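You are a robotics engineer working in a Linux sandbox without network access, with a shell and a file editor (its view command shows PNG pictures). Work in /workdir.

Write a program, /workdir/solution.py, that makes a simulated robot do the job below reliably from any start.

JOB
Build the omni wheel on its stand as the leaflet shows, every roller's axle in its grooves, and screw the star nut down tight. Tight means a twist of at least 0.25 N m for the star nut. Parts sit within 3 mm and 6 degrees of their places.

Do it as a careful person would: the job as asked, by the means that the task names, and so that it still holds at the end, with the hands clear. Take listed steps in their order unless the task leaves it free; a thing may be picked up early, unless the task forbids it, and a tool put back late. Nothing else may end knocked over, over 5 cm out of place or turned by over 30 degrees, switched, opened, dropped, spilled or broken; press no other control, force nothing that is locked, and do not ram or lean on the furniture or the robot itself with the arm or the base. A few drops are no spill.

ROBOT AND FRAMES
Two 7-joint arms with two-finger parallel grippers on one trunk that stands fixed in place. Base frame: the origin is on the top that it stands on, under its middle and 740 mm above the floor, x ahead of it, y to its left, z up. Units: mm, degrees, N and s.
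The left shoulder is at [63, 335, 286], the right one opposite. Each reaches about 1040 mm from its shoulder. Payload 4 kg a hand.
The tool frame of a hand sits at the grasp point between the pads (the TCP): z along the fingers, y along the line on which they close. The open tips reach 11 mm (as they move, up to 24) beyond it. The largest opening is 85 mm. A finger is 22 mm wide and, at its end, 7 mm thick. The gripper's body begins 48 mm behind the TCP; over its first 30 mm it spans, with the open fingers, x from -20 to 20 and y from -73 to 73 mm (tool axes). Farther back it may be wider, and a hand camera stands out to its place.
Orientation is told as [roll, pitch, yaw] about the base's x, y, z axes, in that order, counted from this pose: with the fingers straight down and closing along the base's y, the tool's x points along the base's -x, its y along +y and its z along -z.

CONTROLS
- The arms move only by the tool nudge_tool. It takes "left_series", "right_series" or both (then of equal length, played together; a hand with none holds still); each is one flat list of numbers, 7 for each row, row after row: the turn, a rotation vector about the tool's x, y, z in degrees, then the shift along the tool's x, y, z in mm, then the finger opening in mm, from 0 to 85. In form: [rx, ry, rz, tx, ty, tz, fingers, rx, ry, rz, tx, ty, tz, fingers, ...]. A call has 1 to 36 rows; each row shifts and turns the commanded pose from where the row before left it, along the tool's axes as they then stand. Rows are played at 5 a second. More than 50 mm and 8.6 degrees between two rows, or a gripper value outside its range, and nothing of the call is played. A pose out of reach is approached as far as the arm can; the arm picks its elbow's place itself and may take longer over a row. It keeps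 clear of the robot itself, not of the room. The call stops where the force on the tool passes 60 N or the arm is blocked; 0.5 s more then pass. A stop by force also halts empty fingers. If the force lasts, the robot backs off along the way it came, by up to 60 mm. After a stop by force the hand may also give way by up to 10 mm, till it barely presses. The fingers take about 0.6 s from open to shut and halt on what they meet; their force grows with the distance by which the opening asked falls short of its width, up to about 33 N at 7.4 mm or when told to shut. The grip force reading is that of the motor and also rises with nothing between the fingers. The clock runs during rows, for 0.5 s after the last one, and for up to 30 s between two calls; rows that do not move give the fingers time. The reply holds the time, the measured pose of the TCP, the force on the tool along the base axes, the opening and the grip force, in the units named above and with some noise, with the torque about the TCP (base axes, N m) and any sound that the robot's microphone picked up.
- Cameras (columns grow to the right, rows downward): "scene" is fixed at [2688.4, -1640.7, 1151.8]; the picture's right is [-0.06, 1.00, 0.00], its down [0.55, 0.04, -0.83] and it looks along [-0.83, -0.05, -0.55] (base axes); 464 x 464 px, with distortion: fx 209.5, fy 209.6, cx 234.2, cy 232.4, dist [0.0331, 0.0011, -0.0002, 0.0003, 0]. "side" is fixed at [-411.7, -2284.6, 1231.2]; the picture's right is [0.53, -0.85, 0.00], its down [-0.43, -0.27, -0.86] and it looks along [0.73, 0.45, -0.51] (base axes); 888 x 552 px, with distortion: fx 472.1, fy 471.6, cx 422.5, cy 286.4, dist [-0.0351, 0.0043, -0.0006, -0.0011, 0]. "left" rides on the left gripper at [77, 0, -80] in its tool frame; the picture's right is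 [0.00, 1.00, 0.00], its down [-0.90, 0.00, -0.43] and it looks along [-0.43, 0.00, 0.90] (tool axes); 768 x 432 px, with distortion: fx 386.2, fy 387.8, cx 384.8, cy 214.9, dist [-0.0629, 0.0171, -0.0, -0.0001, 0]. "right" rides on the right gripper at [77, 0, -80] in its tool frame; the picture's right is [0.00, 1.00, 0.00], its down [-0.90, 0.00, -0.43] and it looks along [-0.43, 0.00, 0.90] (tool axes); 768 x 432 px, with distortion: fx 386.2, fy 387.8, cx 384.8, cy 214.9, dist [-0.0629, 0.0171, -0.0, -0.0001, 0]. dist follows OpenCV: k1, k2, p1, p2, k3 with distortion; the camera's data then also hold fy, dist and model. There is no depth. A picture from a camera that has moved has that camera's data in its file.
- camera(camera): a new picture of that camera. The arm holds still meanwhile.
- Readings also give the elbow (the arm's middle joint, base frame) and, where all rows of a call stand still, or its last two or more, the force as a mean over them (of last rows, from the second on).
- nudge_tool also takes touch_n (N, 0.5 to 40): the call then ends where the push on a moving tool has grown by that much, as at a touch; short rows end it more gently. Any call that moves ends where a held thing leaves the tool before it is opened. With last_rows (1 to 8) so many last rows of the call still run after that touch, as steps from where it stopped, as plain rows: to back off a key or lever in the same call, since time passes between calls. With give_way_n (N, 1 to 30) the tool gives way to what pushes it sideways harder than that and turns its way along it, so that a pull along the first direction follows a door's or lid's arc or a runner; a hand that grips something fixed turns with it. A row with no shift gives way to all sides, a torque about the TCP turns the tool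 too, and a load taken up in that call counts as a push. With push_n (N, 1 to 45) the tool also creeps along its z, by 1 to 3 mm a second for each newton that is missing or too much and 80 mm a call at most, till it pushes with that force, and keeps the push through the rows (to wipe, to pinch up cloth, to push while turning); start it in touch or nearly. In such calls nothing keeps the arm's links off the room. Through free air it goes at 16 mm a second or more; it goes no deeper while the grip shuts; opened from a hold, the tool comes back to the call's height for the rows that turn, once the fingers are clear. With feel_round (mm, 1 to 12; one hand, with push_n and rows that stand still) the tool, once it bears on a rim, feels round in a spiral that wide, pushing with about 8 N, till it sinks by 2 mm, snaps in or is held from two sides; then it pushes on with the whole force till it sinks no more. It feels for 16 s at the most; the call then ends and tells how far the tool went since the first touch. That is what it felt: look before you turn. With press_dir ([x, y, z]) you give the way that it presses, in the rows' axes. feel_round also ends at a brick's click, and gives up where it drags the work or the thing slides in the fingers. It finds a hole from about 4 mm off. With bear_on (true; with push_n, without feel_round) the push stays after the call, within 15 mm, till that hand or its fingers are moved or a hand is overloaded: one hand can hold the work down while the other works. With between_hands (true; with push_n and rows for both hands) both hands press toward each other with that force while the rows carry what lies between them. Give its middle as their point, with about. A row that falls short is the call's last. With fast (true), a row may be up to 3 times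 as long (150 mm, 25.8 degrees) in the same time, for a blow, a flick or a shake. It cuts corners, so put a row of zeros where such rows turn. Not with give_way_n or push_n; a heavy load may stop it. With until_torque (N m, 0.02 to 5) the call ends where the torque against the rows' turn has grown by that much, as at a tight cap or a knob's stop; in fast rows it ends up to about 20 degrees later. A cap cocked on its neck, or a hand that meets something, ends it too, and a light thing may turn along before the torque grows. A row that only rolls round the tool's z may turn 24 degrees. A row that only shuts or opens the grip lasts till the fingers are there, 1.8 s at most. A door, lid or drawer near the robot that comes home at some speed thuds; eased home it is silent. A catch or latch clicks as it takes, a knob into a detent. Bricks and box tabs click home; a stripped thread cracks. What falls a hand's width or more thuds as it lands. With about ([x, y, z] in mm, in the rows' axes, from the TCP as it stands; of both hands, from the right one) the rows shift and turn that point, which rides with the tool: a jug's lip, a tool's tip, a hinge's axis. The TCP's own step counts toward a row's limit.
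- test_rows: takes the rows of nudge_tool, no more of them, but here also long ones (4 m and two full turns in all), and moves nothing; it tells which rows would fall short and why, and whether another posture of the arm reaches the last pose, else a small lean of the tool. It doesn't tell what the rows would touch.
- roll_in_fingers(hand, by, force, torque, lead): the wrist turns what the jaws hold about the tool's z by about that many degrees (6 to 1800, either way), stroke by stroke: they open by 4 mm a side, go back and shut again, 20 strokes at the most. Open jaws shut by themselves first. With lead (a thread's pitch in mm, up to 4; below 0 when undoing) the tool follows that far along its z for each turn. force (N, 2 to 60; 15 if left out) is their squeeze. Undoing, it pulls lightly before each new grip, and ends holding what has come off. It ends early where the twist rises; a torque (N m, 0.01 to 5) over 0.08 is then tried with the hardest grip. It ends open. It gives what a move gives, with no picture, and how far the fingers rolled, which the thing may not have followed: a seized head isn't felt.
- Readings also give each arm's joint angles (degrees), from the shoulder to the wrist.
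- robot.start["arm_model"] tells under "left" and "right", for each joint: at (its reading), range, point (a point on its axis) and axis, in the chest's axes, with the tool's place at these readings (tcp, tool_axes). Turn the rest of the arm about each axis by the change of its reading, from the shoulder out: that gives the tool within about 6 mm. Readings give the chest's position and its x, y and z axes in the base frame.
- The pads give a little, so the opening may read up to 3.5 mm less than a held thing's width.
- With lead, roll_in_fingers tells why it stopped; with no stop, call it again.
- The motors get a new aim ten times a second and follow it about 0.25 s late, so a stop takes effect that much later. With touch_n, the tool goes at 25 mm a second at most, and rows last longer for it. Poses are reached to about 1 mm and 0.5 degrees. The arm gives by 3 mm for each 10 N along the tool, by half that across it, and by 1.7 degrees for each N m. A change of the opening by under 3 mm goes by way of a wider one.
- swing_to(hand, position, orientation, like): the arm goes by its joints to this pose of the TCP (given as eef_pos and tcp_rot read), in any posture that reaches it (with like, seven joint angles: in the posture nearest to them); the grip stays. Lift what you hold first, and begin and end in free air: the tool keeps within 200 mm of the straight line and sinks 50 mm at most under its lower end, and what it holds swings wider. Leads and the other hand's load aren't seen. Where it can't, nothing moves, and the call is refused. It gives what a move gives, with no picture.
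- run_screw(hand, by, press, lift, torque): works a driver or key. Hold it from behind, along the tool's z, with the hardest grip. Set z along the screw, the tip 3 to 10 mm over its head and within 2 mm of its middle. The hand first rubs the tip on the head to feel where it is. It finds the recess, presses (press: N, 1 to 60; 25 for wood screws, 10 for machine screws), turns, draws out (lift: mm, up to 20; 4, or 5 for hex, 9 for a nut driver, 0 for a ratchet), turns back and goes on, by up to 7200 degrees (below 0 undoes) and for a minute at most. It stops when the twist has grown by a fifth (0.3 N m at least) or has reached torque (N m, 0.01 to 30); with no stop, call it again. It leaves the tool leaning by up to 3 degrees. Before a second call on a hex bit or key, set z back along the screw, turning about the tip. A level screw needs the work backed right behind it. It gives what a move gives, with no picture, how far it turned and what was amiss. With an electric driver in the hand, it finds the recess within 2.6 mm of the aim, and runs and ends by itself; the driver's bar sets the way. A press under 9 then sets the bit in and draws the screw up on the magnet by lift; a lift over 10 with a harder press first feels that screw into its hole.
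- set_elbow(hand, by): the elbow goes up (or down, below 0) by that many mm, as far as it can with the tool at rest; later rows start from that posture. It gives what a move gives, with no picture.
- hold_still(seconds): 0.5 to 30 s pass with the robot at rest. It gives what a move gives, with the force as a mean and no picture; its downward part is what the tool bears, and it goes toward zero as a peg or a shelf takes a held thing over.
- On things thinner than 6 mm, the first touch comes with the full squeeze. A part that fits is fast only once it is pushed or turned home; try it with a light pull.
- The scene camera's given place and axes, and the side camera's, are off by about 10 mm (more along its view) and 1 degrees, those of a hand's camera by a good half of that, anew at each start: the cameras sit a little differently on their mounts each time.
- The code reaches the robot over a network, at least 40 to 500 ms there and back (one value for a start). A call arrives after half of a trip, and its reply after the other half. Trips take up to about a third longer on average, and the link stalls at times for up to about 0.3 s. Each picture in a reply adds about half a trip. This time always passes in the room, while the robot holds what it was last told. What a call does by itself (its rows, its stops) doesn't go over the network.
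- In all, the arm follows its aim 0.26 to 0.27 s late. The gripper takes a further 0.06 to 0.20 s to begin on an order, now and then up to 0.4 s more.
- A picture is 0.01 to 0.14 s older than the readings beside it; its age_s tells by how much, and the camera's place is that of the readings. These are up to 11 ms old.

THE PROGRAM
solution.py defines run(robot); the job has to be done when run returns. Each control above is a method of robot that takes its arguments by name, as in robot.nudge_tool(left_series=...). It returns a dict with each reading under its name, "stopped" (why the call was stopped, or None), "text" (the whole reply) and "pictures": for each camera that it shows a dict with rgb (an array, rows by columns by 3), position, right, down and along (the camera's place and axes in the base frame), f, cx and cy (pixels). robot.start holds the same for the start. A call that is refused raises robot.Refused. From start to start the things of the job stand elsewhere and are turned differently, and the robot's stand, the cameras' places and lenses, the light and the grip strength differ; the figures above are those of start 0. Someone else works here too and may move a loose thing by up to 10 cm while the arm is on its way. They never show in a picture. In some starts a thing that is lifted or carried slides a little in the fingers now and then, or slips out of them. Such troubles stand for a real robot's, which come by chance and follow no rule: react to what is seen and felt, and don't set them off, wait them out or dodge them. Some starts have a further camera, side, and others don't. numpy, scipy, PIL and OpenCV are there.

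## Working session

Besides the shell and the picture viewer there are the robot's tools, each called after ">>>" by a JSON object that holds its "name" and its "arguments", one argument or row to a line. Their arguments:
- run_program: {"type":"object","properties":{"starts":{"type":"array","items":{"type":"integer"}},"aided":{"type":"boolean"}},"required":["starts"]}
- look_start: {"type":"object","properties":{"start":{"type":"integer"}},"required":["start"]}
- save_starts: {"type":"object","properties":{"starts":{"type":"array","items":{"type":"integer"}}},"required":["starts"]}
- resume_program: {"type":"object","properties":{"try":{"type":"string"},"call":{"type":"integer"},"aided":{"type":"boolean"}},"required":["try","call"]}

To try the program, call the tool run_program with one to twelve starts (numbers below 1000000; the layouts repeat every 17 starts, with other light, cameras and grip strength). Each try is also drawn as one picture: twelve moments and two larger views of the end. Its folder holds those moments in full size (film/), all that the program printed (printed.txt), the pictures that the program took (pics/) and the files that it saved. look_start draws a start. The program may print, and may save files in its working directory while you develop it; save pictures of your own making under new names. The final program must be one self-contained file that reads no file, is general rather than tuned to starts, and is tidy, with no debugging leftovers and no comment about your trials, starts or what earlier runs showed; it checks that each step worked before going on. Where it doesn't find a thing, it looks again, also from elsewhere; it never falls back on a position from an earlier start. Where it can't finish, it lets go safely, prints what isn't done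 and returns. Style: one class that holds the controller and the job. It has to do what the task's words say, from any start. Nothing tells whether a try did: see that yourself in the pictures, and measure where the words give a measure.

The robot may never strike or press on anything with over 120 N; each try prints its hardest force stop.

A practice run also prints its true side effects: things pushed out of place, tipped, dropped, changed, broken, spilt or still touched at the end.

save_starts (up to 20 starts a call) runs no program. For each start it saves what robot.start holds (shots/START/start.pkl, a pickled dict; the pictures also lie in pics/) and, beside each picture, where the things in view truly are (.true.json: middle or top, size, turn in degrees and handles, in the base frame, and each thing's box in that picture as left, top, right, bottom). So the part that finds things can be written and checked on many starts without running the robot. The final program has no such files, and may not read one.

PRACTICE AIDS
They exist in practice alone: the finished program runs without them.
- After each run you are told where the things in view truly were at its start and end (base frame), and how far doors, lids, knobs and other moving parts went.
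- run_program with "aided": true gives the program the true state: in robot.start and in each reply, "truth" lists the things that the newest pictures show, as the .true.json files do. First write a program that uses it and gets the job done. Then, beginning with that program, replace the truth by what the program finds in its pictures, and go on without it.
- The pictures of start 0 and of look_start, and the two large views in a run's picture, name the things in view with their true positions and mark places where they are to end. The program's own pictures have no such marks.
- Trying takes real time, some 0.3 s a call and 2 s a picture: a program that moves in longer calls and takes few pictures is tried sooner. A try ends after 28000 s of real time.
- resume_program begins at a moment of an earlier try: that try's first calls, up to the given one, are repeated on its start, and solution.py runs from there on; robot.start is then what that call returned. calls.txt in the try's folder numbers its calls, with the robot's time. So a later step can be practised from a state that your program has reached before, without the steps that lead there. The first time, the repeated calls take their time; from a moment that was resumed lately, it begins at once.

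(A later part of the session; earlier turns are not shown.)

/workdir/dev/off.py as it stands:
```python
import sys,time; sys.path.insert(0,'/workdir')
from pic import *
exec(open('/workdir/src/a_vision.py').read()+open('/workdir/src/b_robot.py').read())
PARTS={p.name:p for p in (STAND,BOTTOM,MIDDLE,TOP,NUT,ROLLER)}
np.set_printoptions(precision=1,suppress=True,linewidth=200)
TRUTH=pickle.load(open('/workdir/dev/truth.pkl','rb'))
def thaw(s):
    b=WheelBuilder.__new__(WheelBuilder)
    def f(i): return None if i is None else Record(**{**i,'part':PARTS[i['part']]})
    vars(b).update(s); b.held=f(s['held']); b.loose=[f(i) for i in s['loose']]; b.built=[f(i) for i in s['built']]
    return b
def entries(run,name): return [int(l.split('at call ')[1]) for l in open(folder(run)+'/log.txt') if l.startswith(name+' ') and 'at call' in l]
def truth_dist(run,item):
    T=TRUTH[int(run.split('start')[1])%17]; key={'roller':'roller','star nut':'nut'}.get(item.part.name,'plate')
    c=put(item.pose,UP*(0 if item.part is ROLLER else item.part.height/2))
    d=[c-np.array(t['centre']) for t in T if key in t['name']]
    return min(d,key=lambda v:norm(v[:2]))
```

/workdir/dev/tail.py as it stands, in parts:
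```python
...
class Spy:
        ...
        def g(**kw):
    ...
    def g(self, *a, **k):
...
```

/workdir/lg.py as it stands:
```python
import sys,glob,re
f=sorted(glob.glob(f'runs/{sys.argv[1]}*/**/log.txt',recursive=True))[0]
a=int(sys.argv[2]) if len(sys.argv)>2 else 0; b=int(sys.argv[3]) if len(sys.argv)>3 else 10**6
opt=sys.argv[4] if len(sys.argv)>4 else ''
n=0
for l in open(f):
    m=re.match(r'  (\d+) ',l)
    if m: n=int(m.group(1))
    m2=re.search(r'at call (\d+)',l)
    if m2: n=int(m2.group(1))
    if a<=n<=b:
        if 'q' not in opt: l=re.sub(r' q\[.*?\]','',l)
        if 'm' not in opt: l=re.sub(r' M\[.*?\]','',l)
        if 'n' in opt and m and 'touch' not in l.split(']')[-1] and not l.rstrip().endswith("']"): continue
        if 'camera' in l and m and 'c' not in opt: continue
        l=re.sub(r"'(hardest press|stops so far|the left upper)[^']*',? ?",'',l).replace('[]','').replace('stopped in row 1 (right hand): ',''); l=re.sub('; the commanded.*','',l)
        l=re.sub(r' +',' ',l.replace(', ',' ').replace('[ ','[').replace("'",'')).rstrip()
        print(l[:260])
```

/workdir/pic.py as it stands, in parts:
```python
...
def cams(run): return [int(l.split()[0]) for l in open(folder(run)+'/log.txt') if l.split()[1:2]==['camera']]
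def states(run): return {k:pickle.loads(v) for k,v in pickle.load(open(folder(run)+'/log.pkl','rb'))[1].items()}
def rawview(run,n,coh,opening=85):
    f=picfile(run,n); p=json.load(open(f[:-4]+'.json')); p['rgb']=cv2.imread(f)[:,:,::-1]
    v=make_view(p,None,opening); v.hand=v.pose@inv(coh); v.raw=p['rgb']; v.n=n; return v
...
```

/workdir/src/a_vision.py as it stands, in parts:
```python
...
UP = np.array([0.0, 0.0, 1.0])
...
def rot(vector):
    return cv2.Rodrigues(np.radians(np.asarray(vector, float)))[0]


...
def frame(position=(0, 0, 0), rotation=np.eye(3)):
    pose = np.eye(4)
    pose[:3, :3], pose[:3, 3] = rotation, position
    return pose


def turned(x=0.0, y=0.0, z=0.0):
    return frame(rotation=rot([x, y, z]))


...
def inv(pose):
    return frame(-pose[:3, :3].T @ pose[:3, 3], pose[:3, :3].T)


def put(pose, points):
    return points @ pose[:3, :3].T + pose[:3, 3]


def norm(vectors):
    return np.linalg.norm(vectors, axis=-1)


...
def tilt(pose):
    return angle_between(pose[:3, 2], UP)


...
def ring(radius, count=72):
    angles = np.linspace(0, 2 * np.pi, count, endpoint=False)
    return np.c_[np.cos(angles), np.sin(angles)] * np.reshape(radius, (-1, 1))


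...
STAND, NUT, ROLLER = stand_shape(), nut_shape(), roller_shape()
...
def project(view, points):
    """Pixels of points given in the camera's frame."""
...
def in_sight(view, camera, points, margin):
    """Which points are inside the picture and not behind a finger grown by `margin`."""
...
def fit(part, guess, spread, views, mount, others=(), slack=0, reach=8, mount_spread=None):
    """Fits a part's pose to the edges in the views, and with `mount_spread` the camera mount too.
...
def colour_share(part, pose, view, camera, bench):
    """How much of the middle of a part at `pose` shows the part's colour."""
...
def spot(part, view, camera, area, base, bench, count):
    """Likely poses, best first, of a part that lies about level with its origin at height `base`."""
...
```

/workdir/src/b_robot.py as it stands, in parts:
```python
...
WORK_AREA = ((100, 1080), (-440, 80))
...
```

```bash
cd /workdir && python3 lg.py 029_start84 38 53; echo; python3 lg.py 029_start72 28 40 | cut -c1-170;  grep -n "at call" runs/029_start72/log.txt | tail -8; grep "fit star" runs/029_start72/log.txt | head -40
```

```text
 fit orange plate [722.1 -333.4 10. ] h84.5 t0.3 d[0.6 -0.1 3. ][-0.3 0.1 -2.1] s0.97
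 fit orange plate [722. -333.4 27.9] h84.5 t0.5 d[0.6 -0.1 -3. ][-0.4 -0.2 2.1] s0.94
 fit white plate [710.9 -126.1 9.3] h80.2 t0.3 d[-0.3 1.1 2.3][-0.3 0.1 1.5] s0.86
 fit white plate [710.6 -126.1 42.5] h125.2 t2.6 d[0.7 -1.3 0.4][2.5 -0.8 -1.5] s0.66
 fit star nut [618. 22.1 17.6] h34.5 t21.5 d[-8.1 -7.1 7.3][4.3 11.2 8.7] s0.55
 fit star nut [647.6 23.6 18.9] h20.1 t15.0 d[-4.4 -6. 11.8][0.9 7.7 1.7] s0.58
 fit star nut [644.6 24.7 24.1] h13.9 t11.5 d[-4.7 -4.7 19.7][-7.8 7.5 -3.2] s0.55
 fit roller [676.8 -327.8 27. ] h174.4 t0.0 d[1.3 -1.1 1. ][0. 0. 0.4] s0.77
 fit roller [345.8 -291.9 26. ] h107.1 t0.0 d[-0.2 -0.8 -0. ][-0. -0. -0.9] s0.97
 fit roller [688. -158.4 25.7] h29.1 t0.0 d[1.2 -0. -0.3][-0. 0. -0.9] s0.58
 fit roller [690.3 -86.9 25.8] h117.6 t0.0 d[-0.6 7.5 -0.2][-0. 0. -8.4] s0.89
 fit roller [344.2 -232. 25.8] h89.7 t0.0 d[0. -1.2 -0.2][0. -0. -0.3] s0.69
 fit orange plate [721.7 -334.1 10.1] h84.5 t0.5 d[-0.1 0.3 3.1][0.2 0.4 1.9] s0.91
 fit orange plate [721.8 -333.9 28. ] h84.5 t1.0 d[0. -0.2 -3.1][0.5 -0.8 -1.8] s0.90
 fit white plate [710.6 -126.8 9.8] h80.2 t0.1 d[-0.7 -0.7 2.8][-0.1 0.1 1.5] s0.92
 fit white plate [710.4 -126.8 40.7] h125.1 t1.8 d[-0.9 -0.1 2.2][-0.5 -1.7 -1.4] s0.88
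 fit yellow plate [894.7 -139.6 8.2] h1.4 t0.4 d[0.7 0.4 1.2][0.2 -0.3 1.4] s0.89
 fit yellow plate [894.5 -139.8 20.3] h1.4 t0.3 d[0.5 -0.2 -1.8][0.3 0. -1.4] s0.80
 fit star nut [837.7 -375.2 2.4] h-0.3 t2.2 d[0.7 -1.2 -4.6][2.1 0.9 -0.3] s0.95
 fit roller [727. -288.7 28.5] h85.0 t0.1 d[1.4 -0.9 2.5][-0.1 -0. 1. ] s0.80
 fit roller [532.4 -183.8 26.2] h40.6 t0.0 d[-3.9 2.5 0.2][0. 0. 10.6] s0.65
 fit roller [747.2 -150.8 24.8] h143.7 t0.0 d[3.6 -2.2 -1.2][-0. 0. 11.7] s0.67
 fit roller [737.7 -88.5 26. ] h42.1 t0.0 d[-1.3 0.4 -0. ][0. -0. 6.1] s0.67
 fit roller [330.1 -233.3 28.2] h102.4 t0.1 d[0.1 2. 2.2][0.1 0. 0.4] s0.91
 fit roller [314.7 -175.3 28.3] h106.8 t0.1 d[0.4 2.3 2.3][0.1 0. -1.2] s0.93
 fit roller [231.3 -259.3 28.2] h102.4 t0.1 d[0.2 -2.4 2.2][-0.1 -0. 0.4] s0.96
 fit roller [216.2 -201.2 28.5] h104.5 t0.1 d[-0.5 -1.1 2.5][-0.1 0. 2.5] s0.83
 fit roller [299.4 -117.6 29. ] h104.2 t0.1 d[-1.3 1.9 3. ][0.1 0. 2.2] s0.78
 fit roller [201.1 -143.5 29. ] h104.6 t0.1 d[-0.9 -1.9 3. ][-0.1 0. 2.6] s0.88
 fit roller [345.1 -290.8 29.5] h104.1 t0.1 d[1.6 1.6 3.5][0.1 0. 2.1] s0.91
 fit roller [246.5 -316.8 29.4] h105.0 t0.0 d[0.9 -1.8 3.4][-0. -0. 3.] s0.91
 fit roller [503.6 -187.2 25.5] h2.3 t0.0 d[3.6 -1.2 -0.5][-0. 0. 2.3] s0.62
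add_bottom_plate at call 38
add_plate [orange plate] at call 38
fetch [orange plate ] at call 38
 39 swing0 t124.4 [716.8 -380.7 225.0] [0.3 29.7 -95.4] F[0.0 0.1 0.7] w85.1
 40 nudge6 t126.2 [717.5 -380.2 107.5] [0.5 29.9 -95.2] F[0.0 -0.5 0.3] w74.1
 fit orange plate [720.9 -333.6 9.8] h84.5 t0.1 d[-0.3 1.2 -0.1][0.2 -0.2 -0. ] s0.96
 fit orange plate [720.9 -333.7 27.7] h84.5 t0.2 d[-0.4 -1.1 0.2][0.2 0.2 0. ] s0.92
grasp [orange plate ] at call 41
 42 nudge2 {touch_n: 6} t130.6 [721.1 -338.2 39.2] [-0.2 30.3 -95.5] F[-0.9 -0.7 -0.7] w74.1
 43 nudge2 t131.6 [720.4 -339.6 35.3] [-0.2 30.3 -95.5] F[-0.3 0.1 -0.7] w74.1
 44 nudge3 t133.2 [720.5 -339.9 36.1] [0.3 30.1 -95.3] F[-0.2 -0.4 1.5] w59.2
 45 nudge1 {touch_n: 15} t134.4 [719.8 -340.5 44.6] [0.3 30.1 -95.3] F[-0.2 0.7 -0.5] w59.2
 46 nudge3 t135.6 [720.1 -340.7 44.7] [0.3 30.1 -95.3] F[0.5 -1.1 -0.2] w59.2
 47 nudge6 t138.1 [716.4 -384.9 133.6] [0.3 30.1 -95.3] F[-0.2 1.0 -0.4] w0.0 stopped in row 6 (right hand): the held thing left the tool
!! Mishap the orange plate slipped (call 47)
free_hand [] at call 47
let_go [16.0 40] at call 47
 48 nudge3 t139.5 [716.4 -384.9 133.6] [0.3 30.1 -95.3] F[-0.1 -0.5 1.1] w16.0
 49 nudge4 t140.9 [715.0 -404.9 168.6] [0.3 30.1 -95.3] F[-0.6 -0.2 -0.3] w16.0
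 50 nudge2 t141.9 [713.8 -405.5 225.9] [0.3 30.0 -95.4] F[0.2 -0.4 0.2] w16.0
follow_stand at call 50
 51 swing0 t149.5 [484.8 -185.2 325.7] [0.1 24.9 -179.7] F[-0.2 -0.6 0.8] w16.0
 52 nudge4 t150.9 [484.6 -184.7 325.7] [0.1 25.1 179.8] F[0.3 0.7 -0.3] w84.7
 fit stand [517.8 -185. 0.2] h72.6 t0.1 d[0. -0.4 0.2][0. -0.1 0. ] s0.85
 fit stand [517.8 -185. 0.2] h72.6 t0.1 d[0. -0.4 0.2][0. -0.1 -0.1] s0.85
see_on_stand [orange plate np.float64(37.8) np.float64(44.8)] at call 53

 28 swing0 t87.6 [526.7 -199.4 334.8] [0.1 24.7 -179.9] F[1.5 -0.3 0.5] w85.3
 29 nudge4 t89.3 [526.9 -199.4 336.3] [0.2 25.2 -179.8] F[-0.5 0.1 -0.8] w85.3
 31 swing0 t92.9 [727.3 -199.5 335.1] [-0.2 25.0 -180.0] F[0.2 0.0 0.7] w85.3
 32 nudge4 t94.6 [726.0 -199.0 335.8] [0.4 24.9 -179.7] F[0.8 0.5 -0.3] w85.3
 34 swing0 t99.5 [236.8 -210.0 335.6] [0.0 24.9 180.0] F[1.1 0.2 -0.2] w85.3
 35 nudge4 t101.2 [236.0 -209.5 335.5] [0.1 24.8 180.0] F[-0.4 0.5 0.1] w85.3
 fit orange plate [676.8 -312.7 9.1] h10.7 t0.2 d[-0.9 1.5 2.1][-0.1 -0.2 -1.1] s0.94
 fit orange plate [676.7 -312.7 27. ] h10.8 t0.3 d[-1. -1.6 -2.1][-0.1 0.3 1. ] s0.90
 fit white plate [739.2 -120.5 9.7] h34.2 t0.7 d[-0.9 0.1 2.7][-0.7 -0.2 -1.2] s0.88
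 fit white plate [737.2 -120.9 46.4] h79.2 t3.6 d[-1.3 -2.6 -3.4][1.2 -3.4 1.2] s0.71
 fit star nut [635.7 -316. 8.8] h12.1 t13.5 d[2.3 -3.3 2. ][-10.2 -6.8 2.1] s0.57
 fit star nut [630.4 -321.8 12. ] h7.6 t16.9 d[0.1 0.4 4.2][-0.9 -7. -4. ] s0.56
 fit star nut [635.9 -325. 2.8] h11.4 t17.1 d[0.6 2. -5. ][4.7 -0. -0.7] s0.57
 fit roller [632.3 -319.5 26.4] h11.7 t0.0 d[-0.4 1.6 0.4][-0. 0. -0.3] s0.64
 fit roller [667.1 -268.4 26.9] h100.6 t0.0 d[0.8 0.7 0.9][-0. 0. -1.4] s0.77
 fit roller [700.7 -108.1 26.2] h166.9 t0.0 d[2. 1.5 0.2][0. 0. -1.1] s0.94
 fit roller [327.5 -89.9 25.4] h15.4 t0.0 d[-2.1 -2.5 -0.6][0. 0. 3.4] s0.69
 fit roller [491.2 28.2 25.1] h141.1 t0.0 d[0.9 1.7 -0.9][-0. 0. -2.9] s0.57
 fit roller [735.5 -164.1 25.8] h78.8 t0.0 d[-2.9 8.1 -0.2][0. 0. 0.8] s0.73
 fit orange plate [675.7 -313.2 9.1] h10.7 t1.8 d[-0.5 -1.1 2.1][-1.1 1.4 -1.1] s0.84
 fit orange plate [676.1 -312.8 26.9] h10.7 t2.2 d[-0.1 0.8 -2. ][-1.4 -1.7 1.1] s0.79
 fit white plate [738.8 -120.4 10.6] h34.4 t0.2 d[0.4 -0.8 3.6][-0. -0.2 -1. ] s0.89
 fit white plate [738.6 -120.4 40. ] h79.3 t0.8 d[-0.3 0.7 3. ][-0.7 -0.3 1.1] s0.83
 fit yellow plate [954.4 -122.2 8.8] h14.9 t0.3 d[0.3 -0.3 1.8][0.2 -0.2 -0.8] s0.93
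 fit yellow plate [954.3 -122.3 20.4] h14.9 t0.4 d[0.2 0.3 -2. ][0.1 0.4 0.9] s0.86
 fit star nut [667.6 -265. 17.2] h41.7 t18.4 d[1.5 2.4 8.7][-3.7 3.7 -1.7] s0.56
 fit star nut [667.4 -267.8 16.4] h44.7 t15.4 d[2.1 1.9 9.2][-0.7 -7.3 2.2] s0.56
 fit star nut [634.9 -258.3 20.3] h11.2 t12.4 d[5.1 -0.8 11.1][-0.1 12.9 -0.1] s0.57
 fit roller [669.4 -267.8 28.2] h102.2 t0.0 d[0.1 -0.4 2.2][0. 0. 0.2] s0.81
 fit roller [714.8 -158.6 26. ] h60.7 t0.0 d[0.4 2.5 0. ][-0. -0. -5.3] s0.83
 fit roller [630.6 -265.9 25.6] h3.0 t0.0 d[-0.3 1.1 -0.4][-0. 0. -3.] s0.58
 fit roller [783.8 -112.7 26.2] h-0.8 t0.0 d[-0.2 0.3 0.2][0. 0. -0.8] s0.59
 fit roller [748.5 -164. 26.6] h103.0 t0.0 d[0.1 0.5 0.6][0. -0. 1.] s0.66
 fit roller [731.8 -76.7 25.8] h92.2 t0.0 d[-1.7 -0.8 -0.2][-0. -0. 2.2] s0.76
 fit star nut [301.4 -270.9 41. ] h28.5 t1.7 d[1.9 5.8 34. ][-1.7 0.2 4.5] s0.59
 fit roller [305. -275.6 27.7] h90.6 t0.1 d[0.4 1. 1.7][0.1 -0. 0.6] s0.94
 fit roller [307.8 -155.4 28.6] h90.8 t0.1 d[-0.4 1.2 2.6][0.1 0. 0.8] s0.89
 fit roller [306.4 -215.4 27.8] h90.8 t0.1 d[-0.4 0.6 1.8][0.1 0. 0.8] s0.92
 fit roller [204.3 -213. 27.6] h90.6 t0.0 d[0. -1.3 1.6][-0. 0. 0.6] s0.92
 fit roller [206. -152.9 28.2] h89.8 t0.0 d[0.1 -2. 2.2][-0. -0. -0.2] s0.91
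 fit roller [309.4 -95.4 28.3] h89.4 t0.1 d[-0.4 0.6 2.3][0.1 -0. -0.6] s0.77
 fit roller [202.8 -273.1 27.6] h90.0 t0.0 d[-0.1 -1.8 1.6][-0. -0. 0.] s0.88
 fit roller [206.7 -96.4 25.8] h89.2 t0.0 d[0.6 -0.7 -0.2][0. 0. -0.8] s0.61
 fit roller [320.2 64.9 25.6] h134.6 t0.0 d[1.3 1.3 -0.4][-0. 0. -3.4] s0.56
 fit roller [491.3 31.1 26.1] h143.8 t0.0 d[0.4 -1.1 0.1][-0. -0. -0.2] s0.66
 fit star nut [691.6 -111.8 35.6] h53.8 t9.0 d[-3.8 0.7 8.7][-9.6 -9.9 -0.9] s0.58
 fit star nut [667.8 -265.4 37.9] h43.2 t27.1 d[-1.9 3. 11.3][2.3 4.9 -1.7] s0.59
 fit star nut [675.3 -264.5 47.2] h40.5 t10.4 d[2.7 -2.3 21.7][16.8 9.3 0.6] s0.56
 fit star nut [301.7 -272.1 40.1] h29.6 t4.9 d[0.2 0.9 15.1][-4.8 0.9 -0.3] s0.56
 fit star nut [305.3 -274. 43.1] h29.6 t16.8 d[2.3 -2.7 17.1][5.4 -3.7 -1.7] s0.59
 fit star nut [307.1 -217.1 45.1] h28.4 t14.1 d[-0.1 -3.3 19. ][9.4 -6.4 -3.6] s0.55
 fit star nut [619.1 -312.6 55.6] h1.7 t26.9 d[-4.8 0.3 8.5][-1. 5.5 -6.8] s0.59
 fit star nut [657.7 -261. 53.3] h42.1 t4.3 d[0.4 0.9 8.3][-2.9 -3.2 -0. ] s0.55
 fit star nut [660.1 -264.2 56.9] h41.9 t20.9 d[0.1 -0.9 11.1][1.1 -3. -1.2] s0.57
 fit star nut [656.2 -255.1 61.7] h42.1 t15.7 d[2.8 6.1 14.5][-3.9 4.8 1.1] s0.57
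 fit star nut [498. 13.1 49.1] h13.2 t22.1 d[1. -2.1 3.9][-0.4 -6.4 -2.6] s0.56
 fit star nut [495.7 10.8 46.3] h22.1 t11.7 d[3.3 -1.5 1.5][-3.2 -10.2 4. ] s0.60
 fit star nut [675.4 -261.3 52. ] h40.8 t6.5 d[-0.7 1.6 7. ][2.8 5.9 -1.4] s0.56
 fit star nut [674.1 -257.5 55.6] h40.0 t16.0 d[0.8 2.6 9.1][-6.1 2.9 -3.1] s0.60
 fit star nut [671.8 -262.9 52.3] h40.4 t18.7 d[-1. 0.8 6. ][-3.9 -1.6 -3. ] s0.61
 fit star nut [674.5 -265.5 49.8] h40.4 t16.5 d[-0.1 1.5 4.2][5.4 -3.2 -0.2] s0.61
 fit star nut [677.2 -257.2 55.2] h41.9 t10.4 d[0.9 2. 9. ][-1.3 14.8 -1. ] s0.57
 fit star nut [632. -256.9 30.4] h7.9 t17.4 d[ 1.8 3.1 -15.8][3.7 -2.9 -2.6] s0.57
 fit star nut [301.4 -270.4 45.7] h29.7 t2.8 d[0.2 -0.6 0.7][-2.7 -0.6 -0.3] s0.56
 fit star nut [300.5 -274.6 45.3] h28.6 t15.8 d[2.8 -0.5 -0.1][-0.2 -7.6 -1. ] s0.55
 fit star nut [305.1 -273.5 44.6] h29.4 t16.4 d[1.8 1.7 -1. ][6. -4.2 -2. ] s0.55
 fit star nut [301.9 -262.2 63.5] h28.9 t16.1 d[4.7 6.3 15.7][-1.4 5.8 -0.3] s0.57
 fit star nut [304.1 -159.3 46.5] h29.3 t3.7 d[0.4 0.6 1.5][0.2 -3.7 -0.7] s0.57
 fit star nut [299.7 -159.8 49.4] h32.2 t13.2 d[0.7 -0.2 3.7][-3.1 -8.1 1.7] s0.55
add_bottom_plate at call 36
add_plate [orange plate] at call 36
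fetch [orange plate ] at call 36
 37 swing0 t142.5 [685.5 -360.1 224.9] [0.0 29.7 -79.3] F[0.1 0.7 -0.1] w85.3
 38 nudge6 t144.6 [684.4 -359.4 108.8] [0.3 30.1 -79.2] F[0.2 0.4 0.0] w73.9
 fit orange plate [676.7 -312.8 10.2] h10.7 t0.1 d[-0.1 -0.1 1.1][0.2 0.1 -0. ] s0.98
 fit orange plate [676.7 -312.8 28. ] h10.7 t0.1 d[-0.1 0.1 -1. ][0.2 -0.1 0. ] s0.93
grasp [orange plate ] at call 39
 40 nudge2 {touch_n: 6} t149.8 [677.7 -318.7 35.2] [0.2 30.2 -79.2] F[-0.5 0.4 0.4] w73.9
554:let_go [56] at call 341
557:see_on_stand ['yellow plate', '', np.float64(91.8), np.float64(98.8)] at call 343
560:add_nut [] at call 344
561:fetch ['star nut', ''] at call 344
575:survey ['', ''] at call 350
635:survey ['', ''] at call 360
685:survey ['', ''] at call 369
714:free_hand [] at call 378
    fit star nut [ 635.7 -316.     8.8] h12.1 t13.5 d[ 2.3 -3.3  2. ][-10.2  -6.8   2.1] s0.57
    fit star nut [ 630.4 -321.8   12. ] h7.6 t16.9 d[0.1 0.4 4.2][-0.9 -7.  -4. ] s0.56
    fit star nut [ 635.9 -325.     2.8] h11.4 t17.1 d[ 0.6  2.  -5. ][ 4.7 -0.  -0.7] s0.57
    fit star nut [ 667.6 -265.    17.2] h41.7 t18.4 d[1.5 2.4 8.7][-3.7  3.7 -1.7] s0.56
    fit star nut [ 667.4 -267.8   16.4] h44.7 t15.4 d[2.1 1.9 9.2][-0.7 -7.3  2.2] s0.56
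    fit star nut [ 634.9 -258.3   20.3] h11.2 t12.4 d[ 5.1 -0.8 11.1][-0.1 12.9 -0.1] s0.57
    fit star nut [ 301.4 -270.9   41. ] h28.5 t1.7 d[ 1.9  5.8 34. ][-1.7  0.2  4.5] s0.59
    fit star nut [ 691.6 -111.8   35.6] h53.8 t9.0 d[-3.8  0.7  8.7][-9.6 -9.9 -0.9] s0.58
    fit star nut [ 667.8 -265.4   37.9] h43.2 t27.1 d[-1.9  3.  11.3][ 2.3  4.9 -1.7] s0.59
    fit star nut [ 675.3 -264.5   47.2] h40.5 t10.4 d[ 2.7 -2.3 21.7][16.8  9.3  0.6] s0.56
    fit star nut [ 301.7 -272.1   40.1] h29.6 t4.9 d[ 0.2  0.9 15.1][-4.8  0.9 -0.3] s0.56
    fit star nut [ 305.3 -274.    43.1] h29.6 t16.8 d[ 2.3 -2.7 17.1][ 5.4 -3.7 -1.7] s0.59
    fit star nut [ 307.1 -217.1   45.1] h28.4 t14.1 d[-0.1 -3.3 19. ][ 9.4 -6.4 -3.6] s0.55
    fit star nut [ 619.1 -312.6   55.6] h1.7 t26.9 d[-4.8  0.3  8.5][-1.   5.5 -6.8] s0.59
    fit star nut [ 657.7 -261.    53.3] h42.1 t4.3 d[0.4 0.9 8.3][-2.9 -3.2 -0. ] s0.55
    fit star nut [ 660.1 -264.2   56.9] h41.9 t20.9 d[ 0.1 -0.9 11.1][ 1.1 -3.  -1.2] s0.57
    fit star nut [ 656.2 -255.1   61.7] h42.1 t15.7 d[ 2.8  6.1 14.5][-3.9  4.8  1.1] s0.57
    fit star nut [498.   13.1  49.1] h13.2 t22.1 d[ 1.  -2.1  3.9][-0.4 -6.4 -2.6] s0.56
    fit star nut [495.7  10.8  46.3] h22.1 t11.7 d[ 3.3 -1.5  1.5][ -3.2 -10.2   4. ] s0.60
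    fit star nut [ 675.4 -261.3   52. ] h40.8 t6.5 d[-0.7  1.6  7. ][ 2.8  5.9 -1.4] s0.56
    fit star nut [ 674.1 -257.5   55.6] h40.0 t16.0 d[0.8 2.6 9.1][-6.1  2.9 -3.1] s0.60
    fit star nut [ 671.8 -262.9   52.3] h40.4 t18.7 d[-1.   0.8  6. ][-3.9 -1.6 -3. ] s0.61
    fit star nut [ 674.5 -265.5   49.8] h40.4 t16.5 d[-0.1  1.5  4.2][ 5.4 -3.2 -0.2] s0.61
    fit star nut [ 677.2 -257.2   55.2] h41.9 t10.4 d[0.9 2.  9. ][-1.3 14.8 -1. ] s0.57
    fit star nut [ 632.  -256.9   30.4] h7.9 t17.4 d[  1.8   3.1 -15.8][ 3.7 -2.9 -2.6] s0.57
    fit star nut [ 301.4 -270.4   45.7] h29.7 t2.8 d[ 0.2 -0.6  0.7][-2.7 -0.6 -0.3] s0.56
    fit star nut [ 300.5 -274.6   45.3] h28.6 t15.8 d[ 2.8 -0.5 -0.1][-0.2 -7.6 -1. ] s0.55
    fit star nut [ 305.1 -273.5   44.6] h29.4 t16.4 d[ 1.8  1.7 -1. ][ 6.  -4.2 -2. ] s0.55
    fit star nut [ 301.9 -262.2   63.5] h28.9 t16.1 d[ 4.7  6.3 15.7][-1.4  5.8 -0.3] s0.57
    fit star nut [ 304.1 -159.3   46.5] h29.3 t3.7 d[0.4 0.6 1.5][ 0.2 -3.7 -0.7] s0.57
    fit star nut [ 299.7 -159.8   49.4] h32.2 t13.2 d[ 0.7 -0.2  3.7][-3.1 -8.1  1.7] s0.55
    fit star nut [ 677.5 -263.8   69.5] h39.6 t23.6 d[-1.9 -2.6 19.7][-1.1  7.1  0. ] s0.13
    fit star nut [ 683.5 -253.    75.5] h51.4 t24.5 d[10.5  5.  25.1][ 2.8 -0.3 10.3] s0.11
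    fit star nut [ 674.1 -257.9   75. ] h47.7 t28.8 d[-2.5  5.9 24.5][-0.  8.  2.] s0.14
    fit star nut [ 678.3 -265.1   70.7] h38.1 t27.9 d[-2.7 -4.5 20.1][-1.5  6.2 -0.5] s0.15
    fit star nut [ 684.3 -271.4   51.3] h40.5 t29.4 d[-1.2 -6.1 -1.4][-7.6 -0.9 -2.1] s0.13
    fit star nut [ 686.3 -259.8   50.8] h47.7 t25.9 d[ 2.5 -2.1 -0.8][-2.9 -3.1  3. ] s0.21
    fit star nut [ 680.8 -257.7   59.6] h40.2 t20.9 d[ 3.  -1.3  9.2][ 0.9  1.6 -0.3] s0.14
    fit star nut [ 441.3 -175.6   10.9] h54.3 t6.5 d[ 0.2 -4.2  3.9][-6.4  1.1  6.4] s0.68
    fit star nut [ 438.1 -173.2   17.5] h48.1 t20.6 d[-0.1 -2.6 11. ][-1.4  2.9 -1. ] s0.70
```

View /workdir/runs/029_start84/film.png

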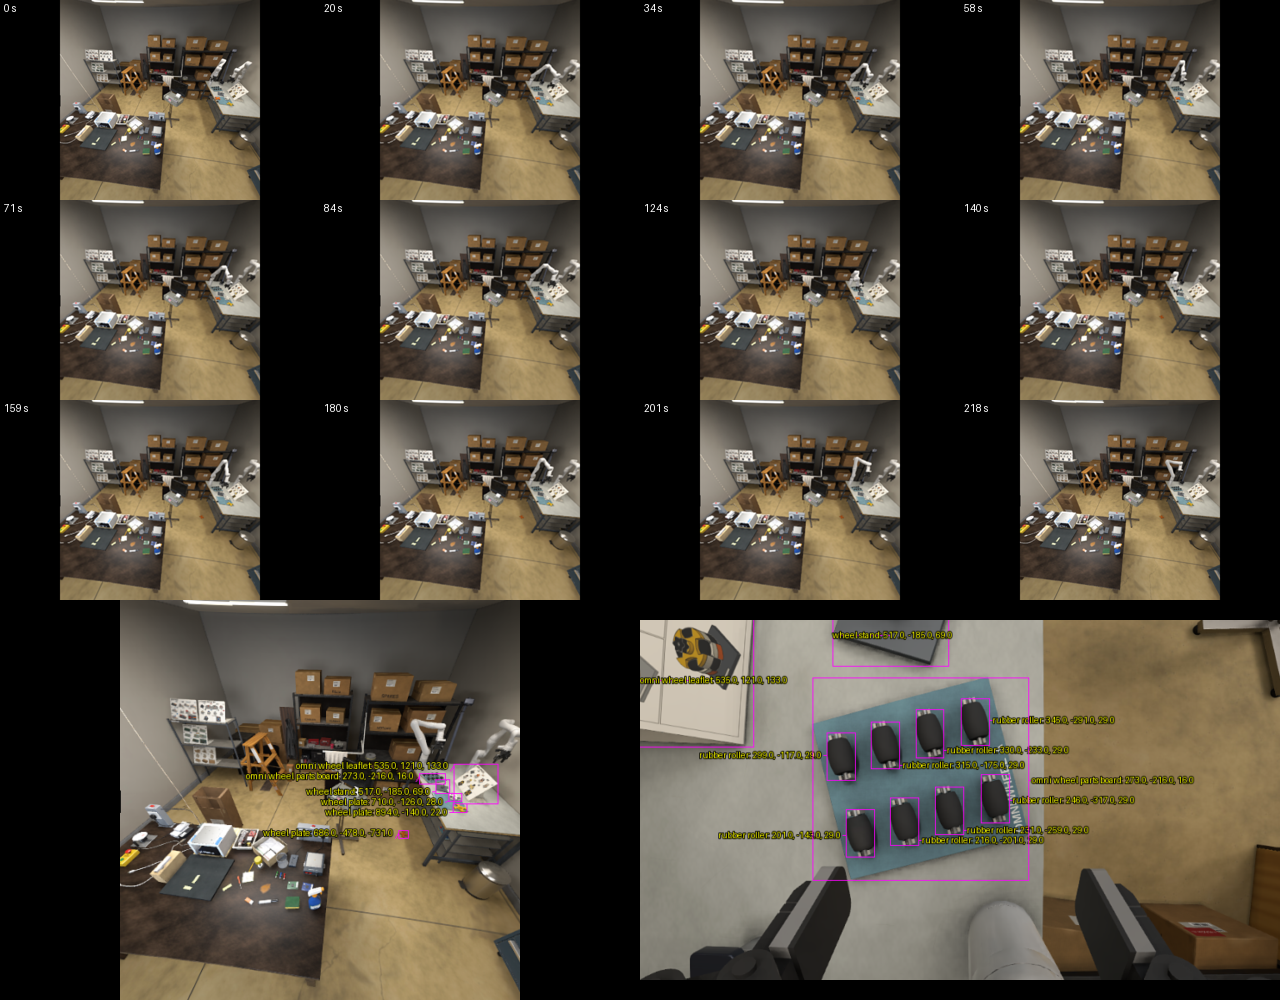

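```bash
cd /workdir && cat pic.py | head -60; ls runs/029_start72/pics | head -30; grep -n "fit star nut \[ *9[0-9][0-9]" runs/029_start72/log.txt | head
```

```text
"""pic.py run n... [rRUN n...] -> view/a.png raw pictures at camera calls"""
from ov import *
def picfile(run,n):
    cams=[int(l.split()[0]) for l in open(folder(run)+'/log.txt') if l.split()[1:2]==['camera']]
    return sorted(glob.glob(folder(run)+'/pics/*_right.png'),key=lambda n:int(os.path.basename(n).split('_')[0]))[-len(cams):][cams.index(n)]
def cams(run): return [int(l.split()[0]) for l in open(folder(run)+'/log.txt') if l.split()[1:2]==['camera']]
def states(run): return {k:pickle.loads(v) for k,v in pickle.load(open(folder(run)+'/log.pkl','rb'))[1].items()}
def rawview(run,n,coh,opening=85):
    f=picfile(run,n); p=json.load(open(f[:-4]+'.json')); p['rgb']=cv2.imread(f)[:,:,::-1]
    v=make_view(p,None,opening); v.hand=v.pose@inv(coh); v.raw=p['rgb']; v.n=n; return v
if __name__=='__main__':
    run=sys.argv[1]; ims=[]
    for a in sys.argv[2:]:
        if a.startswith('r'): run=a[1:]; continue
        n=min(c for c in cams(run) if c>=int(a)); im=cv2.imread(picfile(run,n)); s=float(os.environ.get('S',1))
        im=cv2.resize(im,None,fx=s,fy=s,interpolation=cv2.INTER_AREA); cv2.putText(im,f"{run} {n}",(4,14),0,.5,(0,255,0),1); ims.append(im)
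    sheet(ims,2)
000_left.json
000_left.png
000_right.json
000_right.png
000_scene.json
000_scene.png
000_side.json
000_side.png
006_right.json
006_right.png
010_right.json
010_right.png
014_right.json
014_right.png
018_right.json
018_right.png
023_right.json
023_right.png
029_right.json
029_right.png
034_right.json
034_right.png
040_right.json
040_right.png
044_right.json
044_right.png
048_right.json
048_right.png
052_right.json
052_right.png
630:    fit star nut [ 943.7 -255.2   46.1] h38.5 t3.0 d[-0.8  2.8  1.1][2.5 1.6 2.4] s0.59
631:    fit star nut [ 951.6 -255.2   43.7] h35.8 t19.4 d[-0.7  1.8 -2.2][ 2.5  1.3 -1.8] s0.55
656:    fit star nut [ 972.7 -266.4  -13.7] h31.0 t28.0 d[ -0.4  -3.4 -24.1][17.4 -7.9 -6.6] s0.55
```

```bash
cd /workdir && python3 pic.py 029_start72 33 355 365 374
```

```text
(no output)
```

View /workdir/view/a.png

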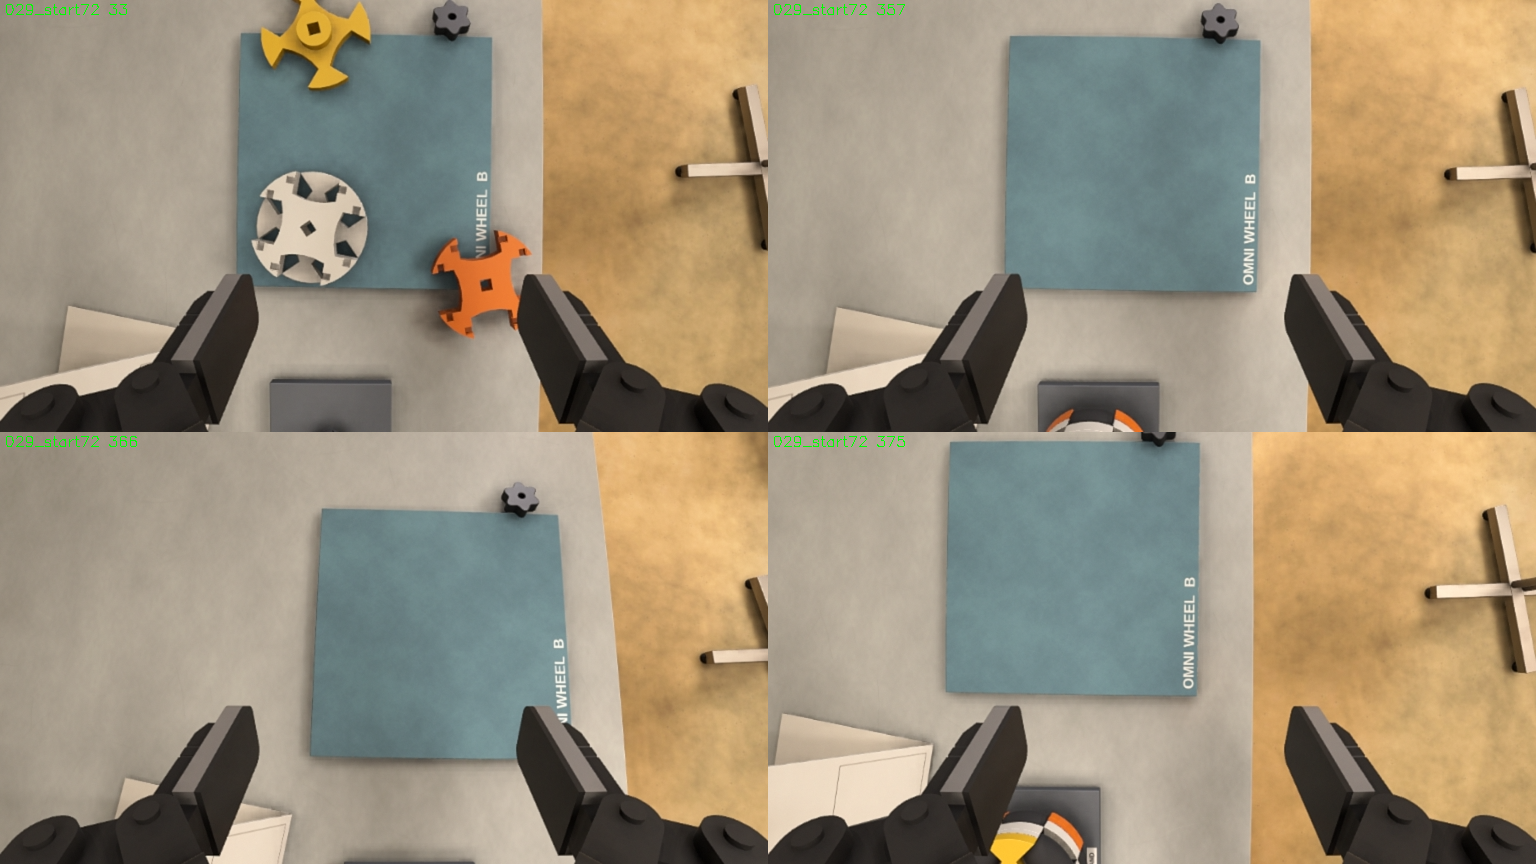

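```bash
cd /workdir/dev && cat > o17.py <<'EOF'
from off import *
run='029_start72'; S=states(run); b=thaw(S[344]); print('bench',b.bench)
for n in (33,357,366):
    v=rawview(run,n,b.camera_on_hand); cam=v.pose@b.mount
    pose=frame([973,-275,3],rot([0,0,5]))
    flat=np.vstack([ring(NUT.core*s,24) for s in (.5,.7,.9)]); pts=put(pose,np.c_[flat,np.full(len(flat),17)])
    c,r=np.round(project(v,put(inv(cam),pts))).astype(int).T
    px=(v.image[r,c]+1)/b.bench
    print(n,np.percentile(px,[10,50,90],axis=0).round(2).tolist(),colour_share(NUT,pose,v,cam,b.bench))
    print('  spot',[g[:3,3] for g in spot(NUT,v,cam,WORK_AREA,7,b.bench,3)])
    for x,y in [(0,0),*ring(500/23,6)]:
        r=fit(NUT,pose@frame(UP*17)@turned(x,y)@frame(-UP*17),[5,5,8,5,5,5],[v],b.mount); print('   ',r.pose[:3,3],round(tilt(r.pose)),round(r.support,2),round(r.shown,2))
EOF
python3 o17.py
```

```text
bench [175.1 164.3 148.8]
33 [[0.62, 0.63, 0.69], [0.64, 0.64, 0.71], [0.66, 0.67, 0.74]] 0.013888888888888888
  spot [array([ 669., -270.,    7.]), array([ 957., -266.,    7.]), array([ 628., -258.,    7.])]
    [ 970.3 -274.6    1.1] 12 0.96 0.91
    [ 970.  -274.1    1.8] 12 0.97 0.89
    [ 969.3 -274.3    2.7] 13 0.98 0.91
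    [ 969.5 -274.6    2.3] 13 0.97 0.9
    [ 970.3 -274.9    1.1] 13 0.97 0.91
    [ 970.9 -274.8    0.2] 12 0.96 0.91
    [ 970.8 -274.4    0.6] 12 0.97 0.89
357 [[0.65, 0.66, 0.73], [0.67, 0.68, 0.76], [0.7, 0.71, 0.78]] 0.0
  spot [array([ 957., -265.,    7.]), array([ 535., -129.,    7.]), array([ 551., -195.,    7.])]
    [ 969.7 -274.6    1.9] 13 0.96 0.94
    [ 969.3 -274.1    2.8] 13 0.96 0.93
    [ 968.6 -274.2    3.8] 13 0.96 0.95
    [ 968.7 -274.5    3.7] 13 0.96 0.94
    [ 969.5 -274.8    2.4] 13 0.96 0.94
    [ 970.3 -274.8    1. ] 12 0.95 0.94
    [ 970.1 -274.4    1.5] 12 0.96 0.93
366 [[0.8, 0.81, 0.91], [0.82, 0.84, 0.94], [0.85, 0.87, 0.97]] 0.0
  spot [array([ 956., -265.,    7.])]
    [ 969.6 -274.     2.7] 12 0.98 0.98
    [ 968.7 -273.1    4.2] 12 0.98 0.98
    [ 968.2 -273.2    4.7] 13 0.98 0.98
    [ 968.9 -273.9    3.5] 13 0.98 1.0
    [ 970.  -274.6    1.9] 12 0.97 1.0
    [ 970.5 -274.6    1.3] 12 0.98 0.95
    [ 969.9 -273.9    2.4] 11 0.98 0.98
```

```bash
cd /workdir/dev && nproc && cat > o18.py <<'EOF'
from off import *
import glob,os
from multiprocessing import Pool
cv2.setNumThreads(1)
runs=[f.split('/')[-2] for f in sorted(glob.glob('/workdir/runs/*/log.pkl')) if int(f.split('/')[-2][:3])>=17 and int(f.split('/')[-2][:3]) not in (25,26,27,28)]
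_hc=has_colour
def has_colour(image,colour,bench):
    if colour!='any': return _hc(image,colour,bench)
    red, green, blue = np.moveaxis((image + 1) / bench, -1, 0)
    return (blue < 1.35 * red + 0.02) & (red < 1.5 * blue + 0.02)
ANY=Record(**{**vars(NUT),'colour':'any'})
def job(run):
    try:
        S=states(run); c0=entries(run,'survey')[0]; c1=entries(run,'fetch')[0]; b=thaw(S[c1])
    except Exception as e: return run,None
    out=[]
    T=TRUTH[int(run.split('start')[1])%17]; nut=[np.array(t['centre']) for t in T if 'nut' in t['name']][0]
    for n in [n for n in cams(run) if c0<n<=c1]:
        v=rawview(run,n,b.camera_on_hand); cam=v.pose@b.mount
        row={}
        for item in b.loose:
            if in_sight(v,cam,put(item.pose,np.array([[0,0,item.part.level]])),8)[0]:
                row.setdefault(item.part.name,[]).append(colour_share(item.part,item.pose,v,cam,b.bench))
        vis=in_sight(v,cam,(nut+np.c_[ring(22,6),np.full(6,8)]),1).all()
        G=spot(ANY,v,cam,WORK_AREA,7,b.bench,4)
        R=[fit(NUT,g,[5,5,8,4,4,5],[v],b.mount) for g in G]
        row['vis']=vis; row['cand']=[(norm(r.pose[:2,3]-nut[:2])<12,round(r.support,2),round(colour_share(NUT,r.pose,v,cam,b.bench),2),r.pose[:3,3].round()) for r in R]
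        out.append((n,row))
    return run,out
with Pool(4) as p: res=p.map(job,runs)
pickle.dump(res,open('o18.pkl','wb'))
low={}
for run,out in res:
    for n,row in out or []:
        for k in row:
            if k not in('vis','cand'): low.setdefault(k,[]).extend((round(x,2),run,n) for x in row[k])
        true=[i for i,c in enumerate(row['cand']) if c[0]]
        if row['vis'] and (not true or true[0]>0 or row['cand'][true[0]][1]<.85 or row['cand'][true[0]][2]<.9): print('VIS',run,n,true,[c[1:3] for c in row['cand']])
        for c in row['cand']:
            if not c[0] and c[1]>.72: print('PHANTOM',run,n,c[1:])
for k,v in low.items(): print(k,len(v),sorted(v)[:8])
EOF
time python3 o18.py
```

```text
2multiprocessing.pool.RemoteTraceback: 
"""
Traceback (most recent call last):
  File "/workdir/dev/o18.py", line 25, in job
    G=spot(ANY,v,cam,WORK_AREA,7,b.bench,4)
  File "<string>", line 453, in spot
  File "<string>", line 433, in has_colour
KeyError: 'any'
"""

The above exception was the direct cause of the following exception:

Traceback (most recent call last):
  File "/workdir/dev/o18.py", line 30, in <module>
    with Pool(4) as p: res=p.map(job,runs)
                           ~~~~~^^^^^^^^^^
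KeyError: 'any'

real	0m4.477s
user	0m5.642s
sys	0m1.337s
```

```bash
cd /workdir/dev && sed -i 's/^ANY=Record/import off; off.has_colour=has_colour\nANY=Record/; s/Pool(4)/Pool(2)/' o18.py && time python3 o18.py
```

```text
VIS 019_start1 30 [0] [(np.float64(0.55), np.float64(1.0)), (np.float64(0.46), np.float64(0.83)), (np.float64(0.51), np.float64(0.53)), (np.float64(0.51), np.float64(0.15))]
VIS 019_start1 33 [0] [(np.float64(0.62), np.float64(1.0)), (np.float64(0.53), np.float64(0.46)), (np.float64(0.55), np.float64(0.6)), (np.float64(0.5), np.float64(0.54))]
VIS 023_start52 32 [0] [(np.float64(0.61), np.float64(1.0)), (np.float64(0.59), np.float64(0.5)), (np.float64(0.43), np.float64(0.28)), (np.float64(0.56), np.float64(0.68))]
VIS 023_start55 33 [0] [(np.float64(0.6), np.float64(1.0)), (np.float64(0.48), np.float64(0.29)), (np.float64(0.46), np.float64(0.11)), (np.float64(0.53), np.float64(0.29))]
VIS 024_start1 30 [0] [(np.float64(0.46), np.float64(1.0)), (np.float64(0.45), np.float64(0.14)), (np.float64(0.49), np.float64(0.85)), (np.float64(0.45), np.float64(0.65))]
VIS 024_start1 33 [0] [(np.float64(0.6), np.float64(1.0)), (np.float64(0.55), np.float64(0.67)), (np.float64(0.56), np.float64(0.6)), (np.float64(0.47), np.float64(0.71))]
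VIS 029_start69 30 [0] [(np.float64(0.63), np.float64(1.0)), (np.float64(0.54), np.float64(0.43)), (np.float64(0.59), np.float64(0.56)), (np.float64(0.55), np.float64(0.71))]
star nut 65 [(np.float64(0.24), '029_start72', 30), (np.float64(0.72), '019_start11', 58), (np.float64(0.97), '029_start72', 33), (np.float64(0.99), '024_start11', 30), (np.float64(1.0), '019_start1', 30), (np.float64(1.0), '019_start1', 33), (np.float64(1.0), '019_start10', 36), (np.float64(1.0), '019_start11', 55)]
orange plate 91 [(np.float64(0.0), '019_start14', 33), (np.float64(0.0), '024_start14', 33), (np.float64(0.0), '029_start83', 32), (np.float64(0.81), '024_start5', 36), (np.float64(0.97), '019_start5', 36), (np.float64(1.0), '019_start1', 33), (np.float64(1.0), '019_start10', 30), (np.float64(1.0), '019_start10', 33)]
white plate 98 [(np.float64(1.0), '019_start1', 33), (np.float64(1.0), '019_start1', 36), (np.float64(1.0), '019_start10', 30), (np.float64(1.0), '019_start10', 33), (np.float64(1.0), '019_start11', 55), (np.float64(1.0), '019_start11', 58), (np.float64(1.0), '019_start11', 61), (np.float64(1.0), '019_start12', 33)]
yellow plate 63 [(np.float64(0.0), '019_start5', 30), (np.float64(0.0), '024_start15', 36), (np.float64(0.0), '024_start5', 30), (np.float64(0.0), '029_start83', 35), (np.float64(0.49), '019_start5', 36), (np.float64(0.56), '024_start5', 36), (np.float64(0.78), '019_start5', 33), (np.float64(0.81), '024_start5', 33)]
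roller 257 [(np.float64(0.24), '024_start10', 30), (np.float64(0.24), '024_start10', 30), (np.float64(0.38), '029_start78', 32), (np.float64(0.4), '019_start10', 30), (np.float64(0.42), '019_start10', 33), (np.float64(0.62), '024_start10', 33), (np.float64(0.71), '024_start10', 36), (np.float64(0.72), '019_start10', 36)]
real	1m16.288s
user	2m23.101s
sys	0m5.851s
```

```bash
cd /workdir/dev && cat > o19.py <<'EOF'
from off import *
import glob
for f in sorted(glob.glob('/workdir/runs/029*/log.pkl')):
    run=f.split('/')[-2]; S=states(run); b=thaw(S[entries(run,'fetch')[0]])
    bad=[(i.part.name,i.pose[:3,3].round(),round(tilt(i.pose)),round(i.worth,2)) for i in b.loose if norm(truth_dist(run,i)[:2])>8]
    print(run,len(b.loose),bad)
EOF
python3 o19.py; cd ..; python3 lg.py 029_start80 345 470 n | grep -v "fit" | cut -c1-190 | head -90
```

```text
029_start68 12 []
029_start69 12 []
029_start70 12 []
029_start71 12 []
029_start72 12 [('star nut', array([ 674., -266.,   50.]), 17, np.float64(0.71))]
029_start73 12 []
029_start74 12 []
029_start78 13 [('roller', array([ 594., -241.,   25.]), 0, np.float64(0.64))]
029_start80 12 []
029_start82 12 []
029_start83 13 []
029_start84 12 []
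!! touch_roller -> None (call 345)
search [roller] at call 345
follow_stand at call 345
survey [] at call 349
fetch [roller ] at call 358
grasp [roller ] at call 363
grasp -> False
grasp [roller ] at call 374
grasp -> False
grasp [roller ] at call 385
grasp -> True
lay_roller [white plate 45] at call 395
let_go [70 32] at call 405
touch_roller [] at call 407
fetch [roller ] at call 410
grasp [roller ] at call 416
grasp -> False
grasp [roller ] at call 428
grasp -> False
grasp [roller ] at call 441
grasp -> True
lay_roller [white plate 135] at call 450
!! Refused swing_to it found no way there; nothing moved {hand: right position: [449.93823038446493 -310.47390530049597 225.0] orientation: [0.0069939154061416245 -6.282855810766612e-06 36.9
let_go [70 32] at call 458
touch_roller [] at call 460
fetch [roller ] at call 463
grasp [roller ] at call 469
```

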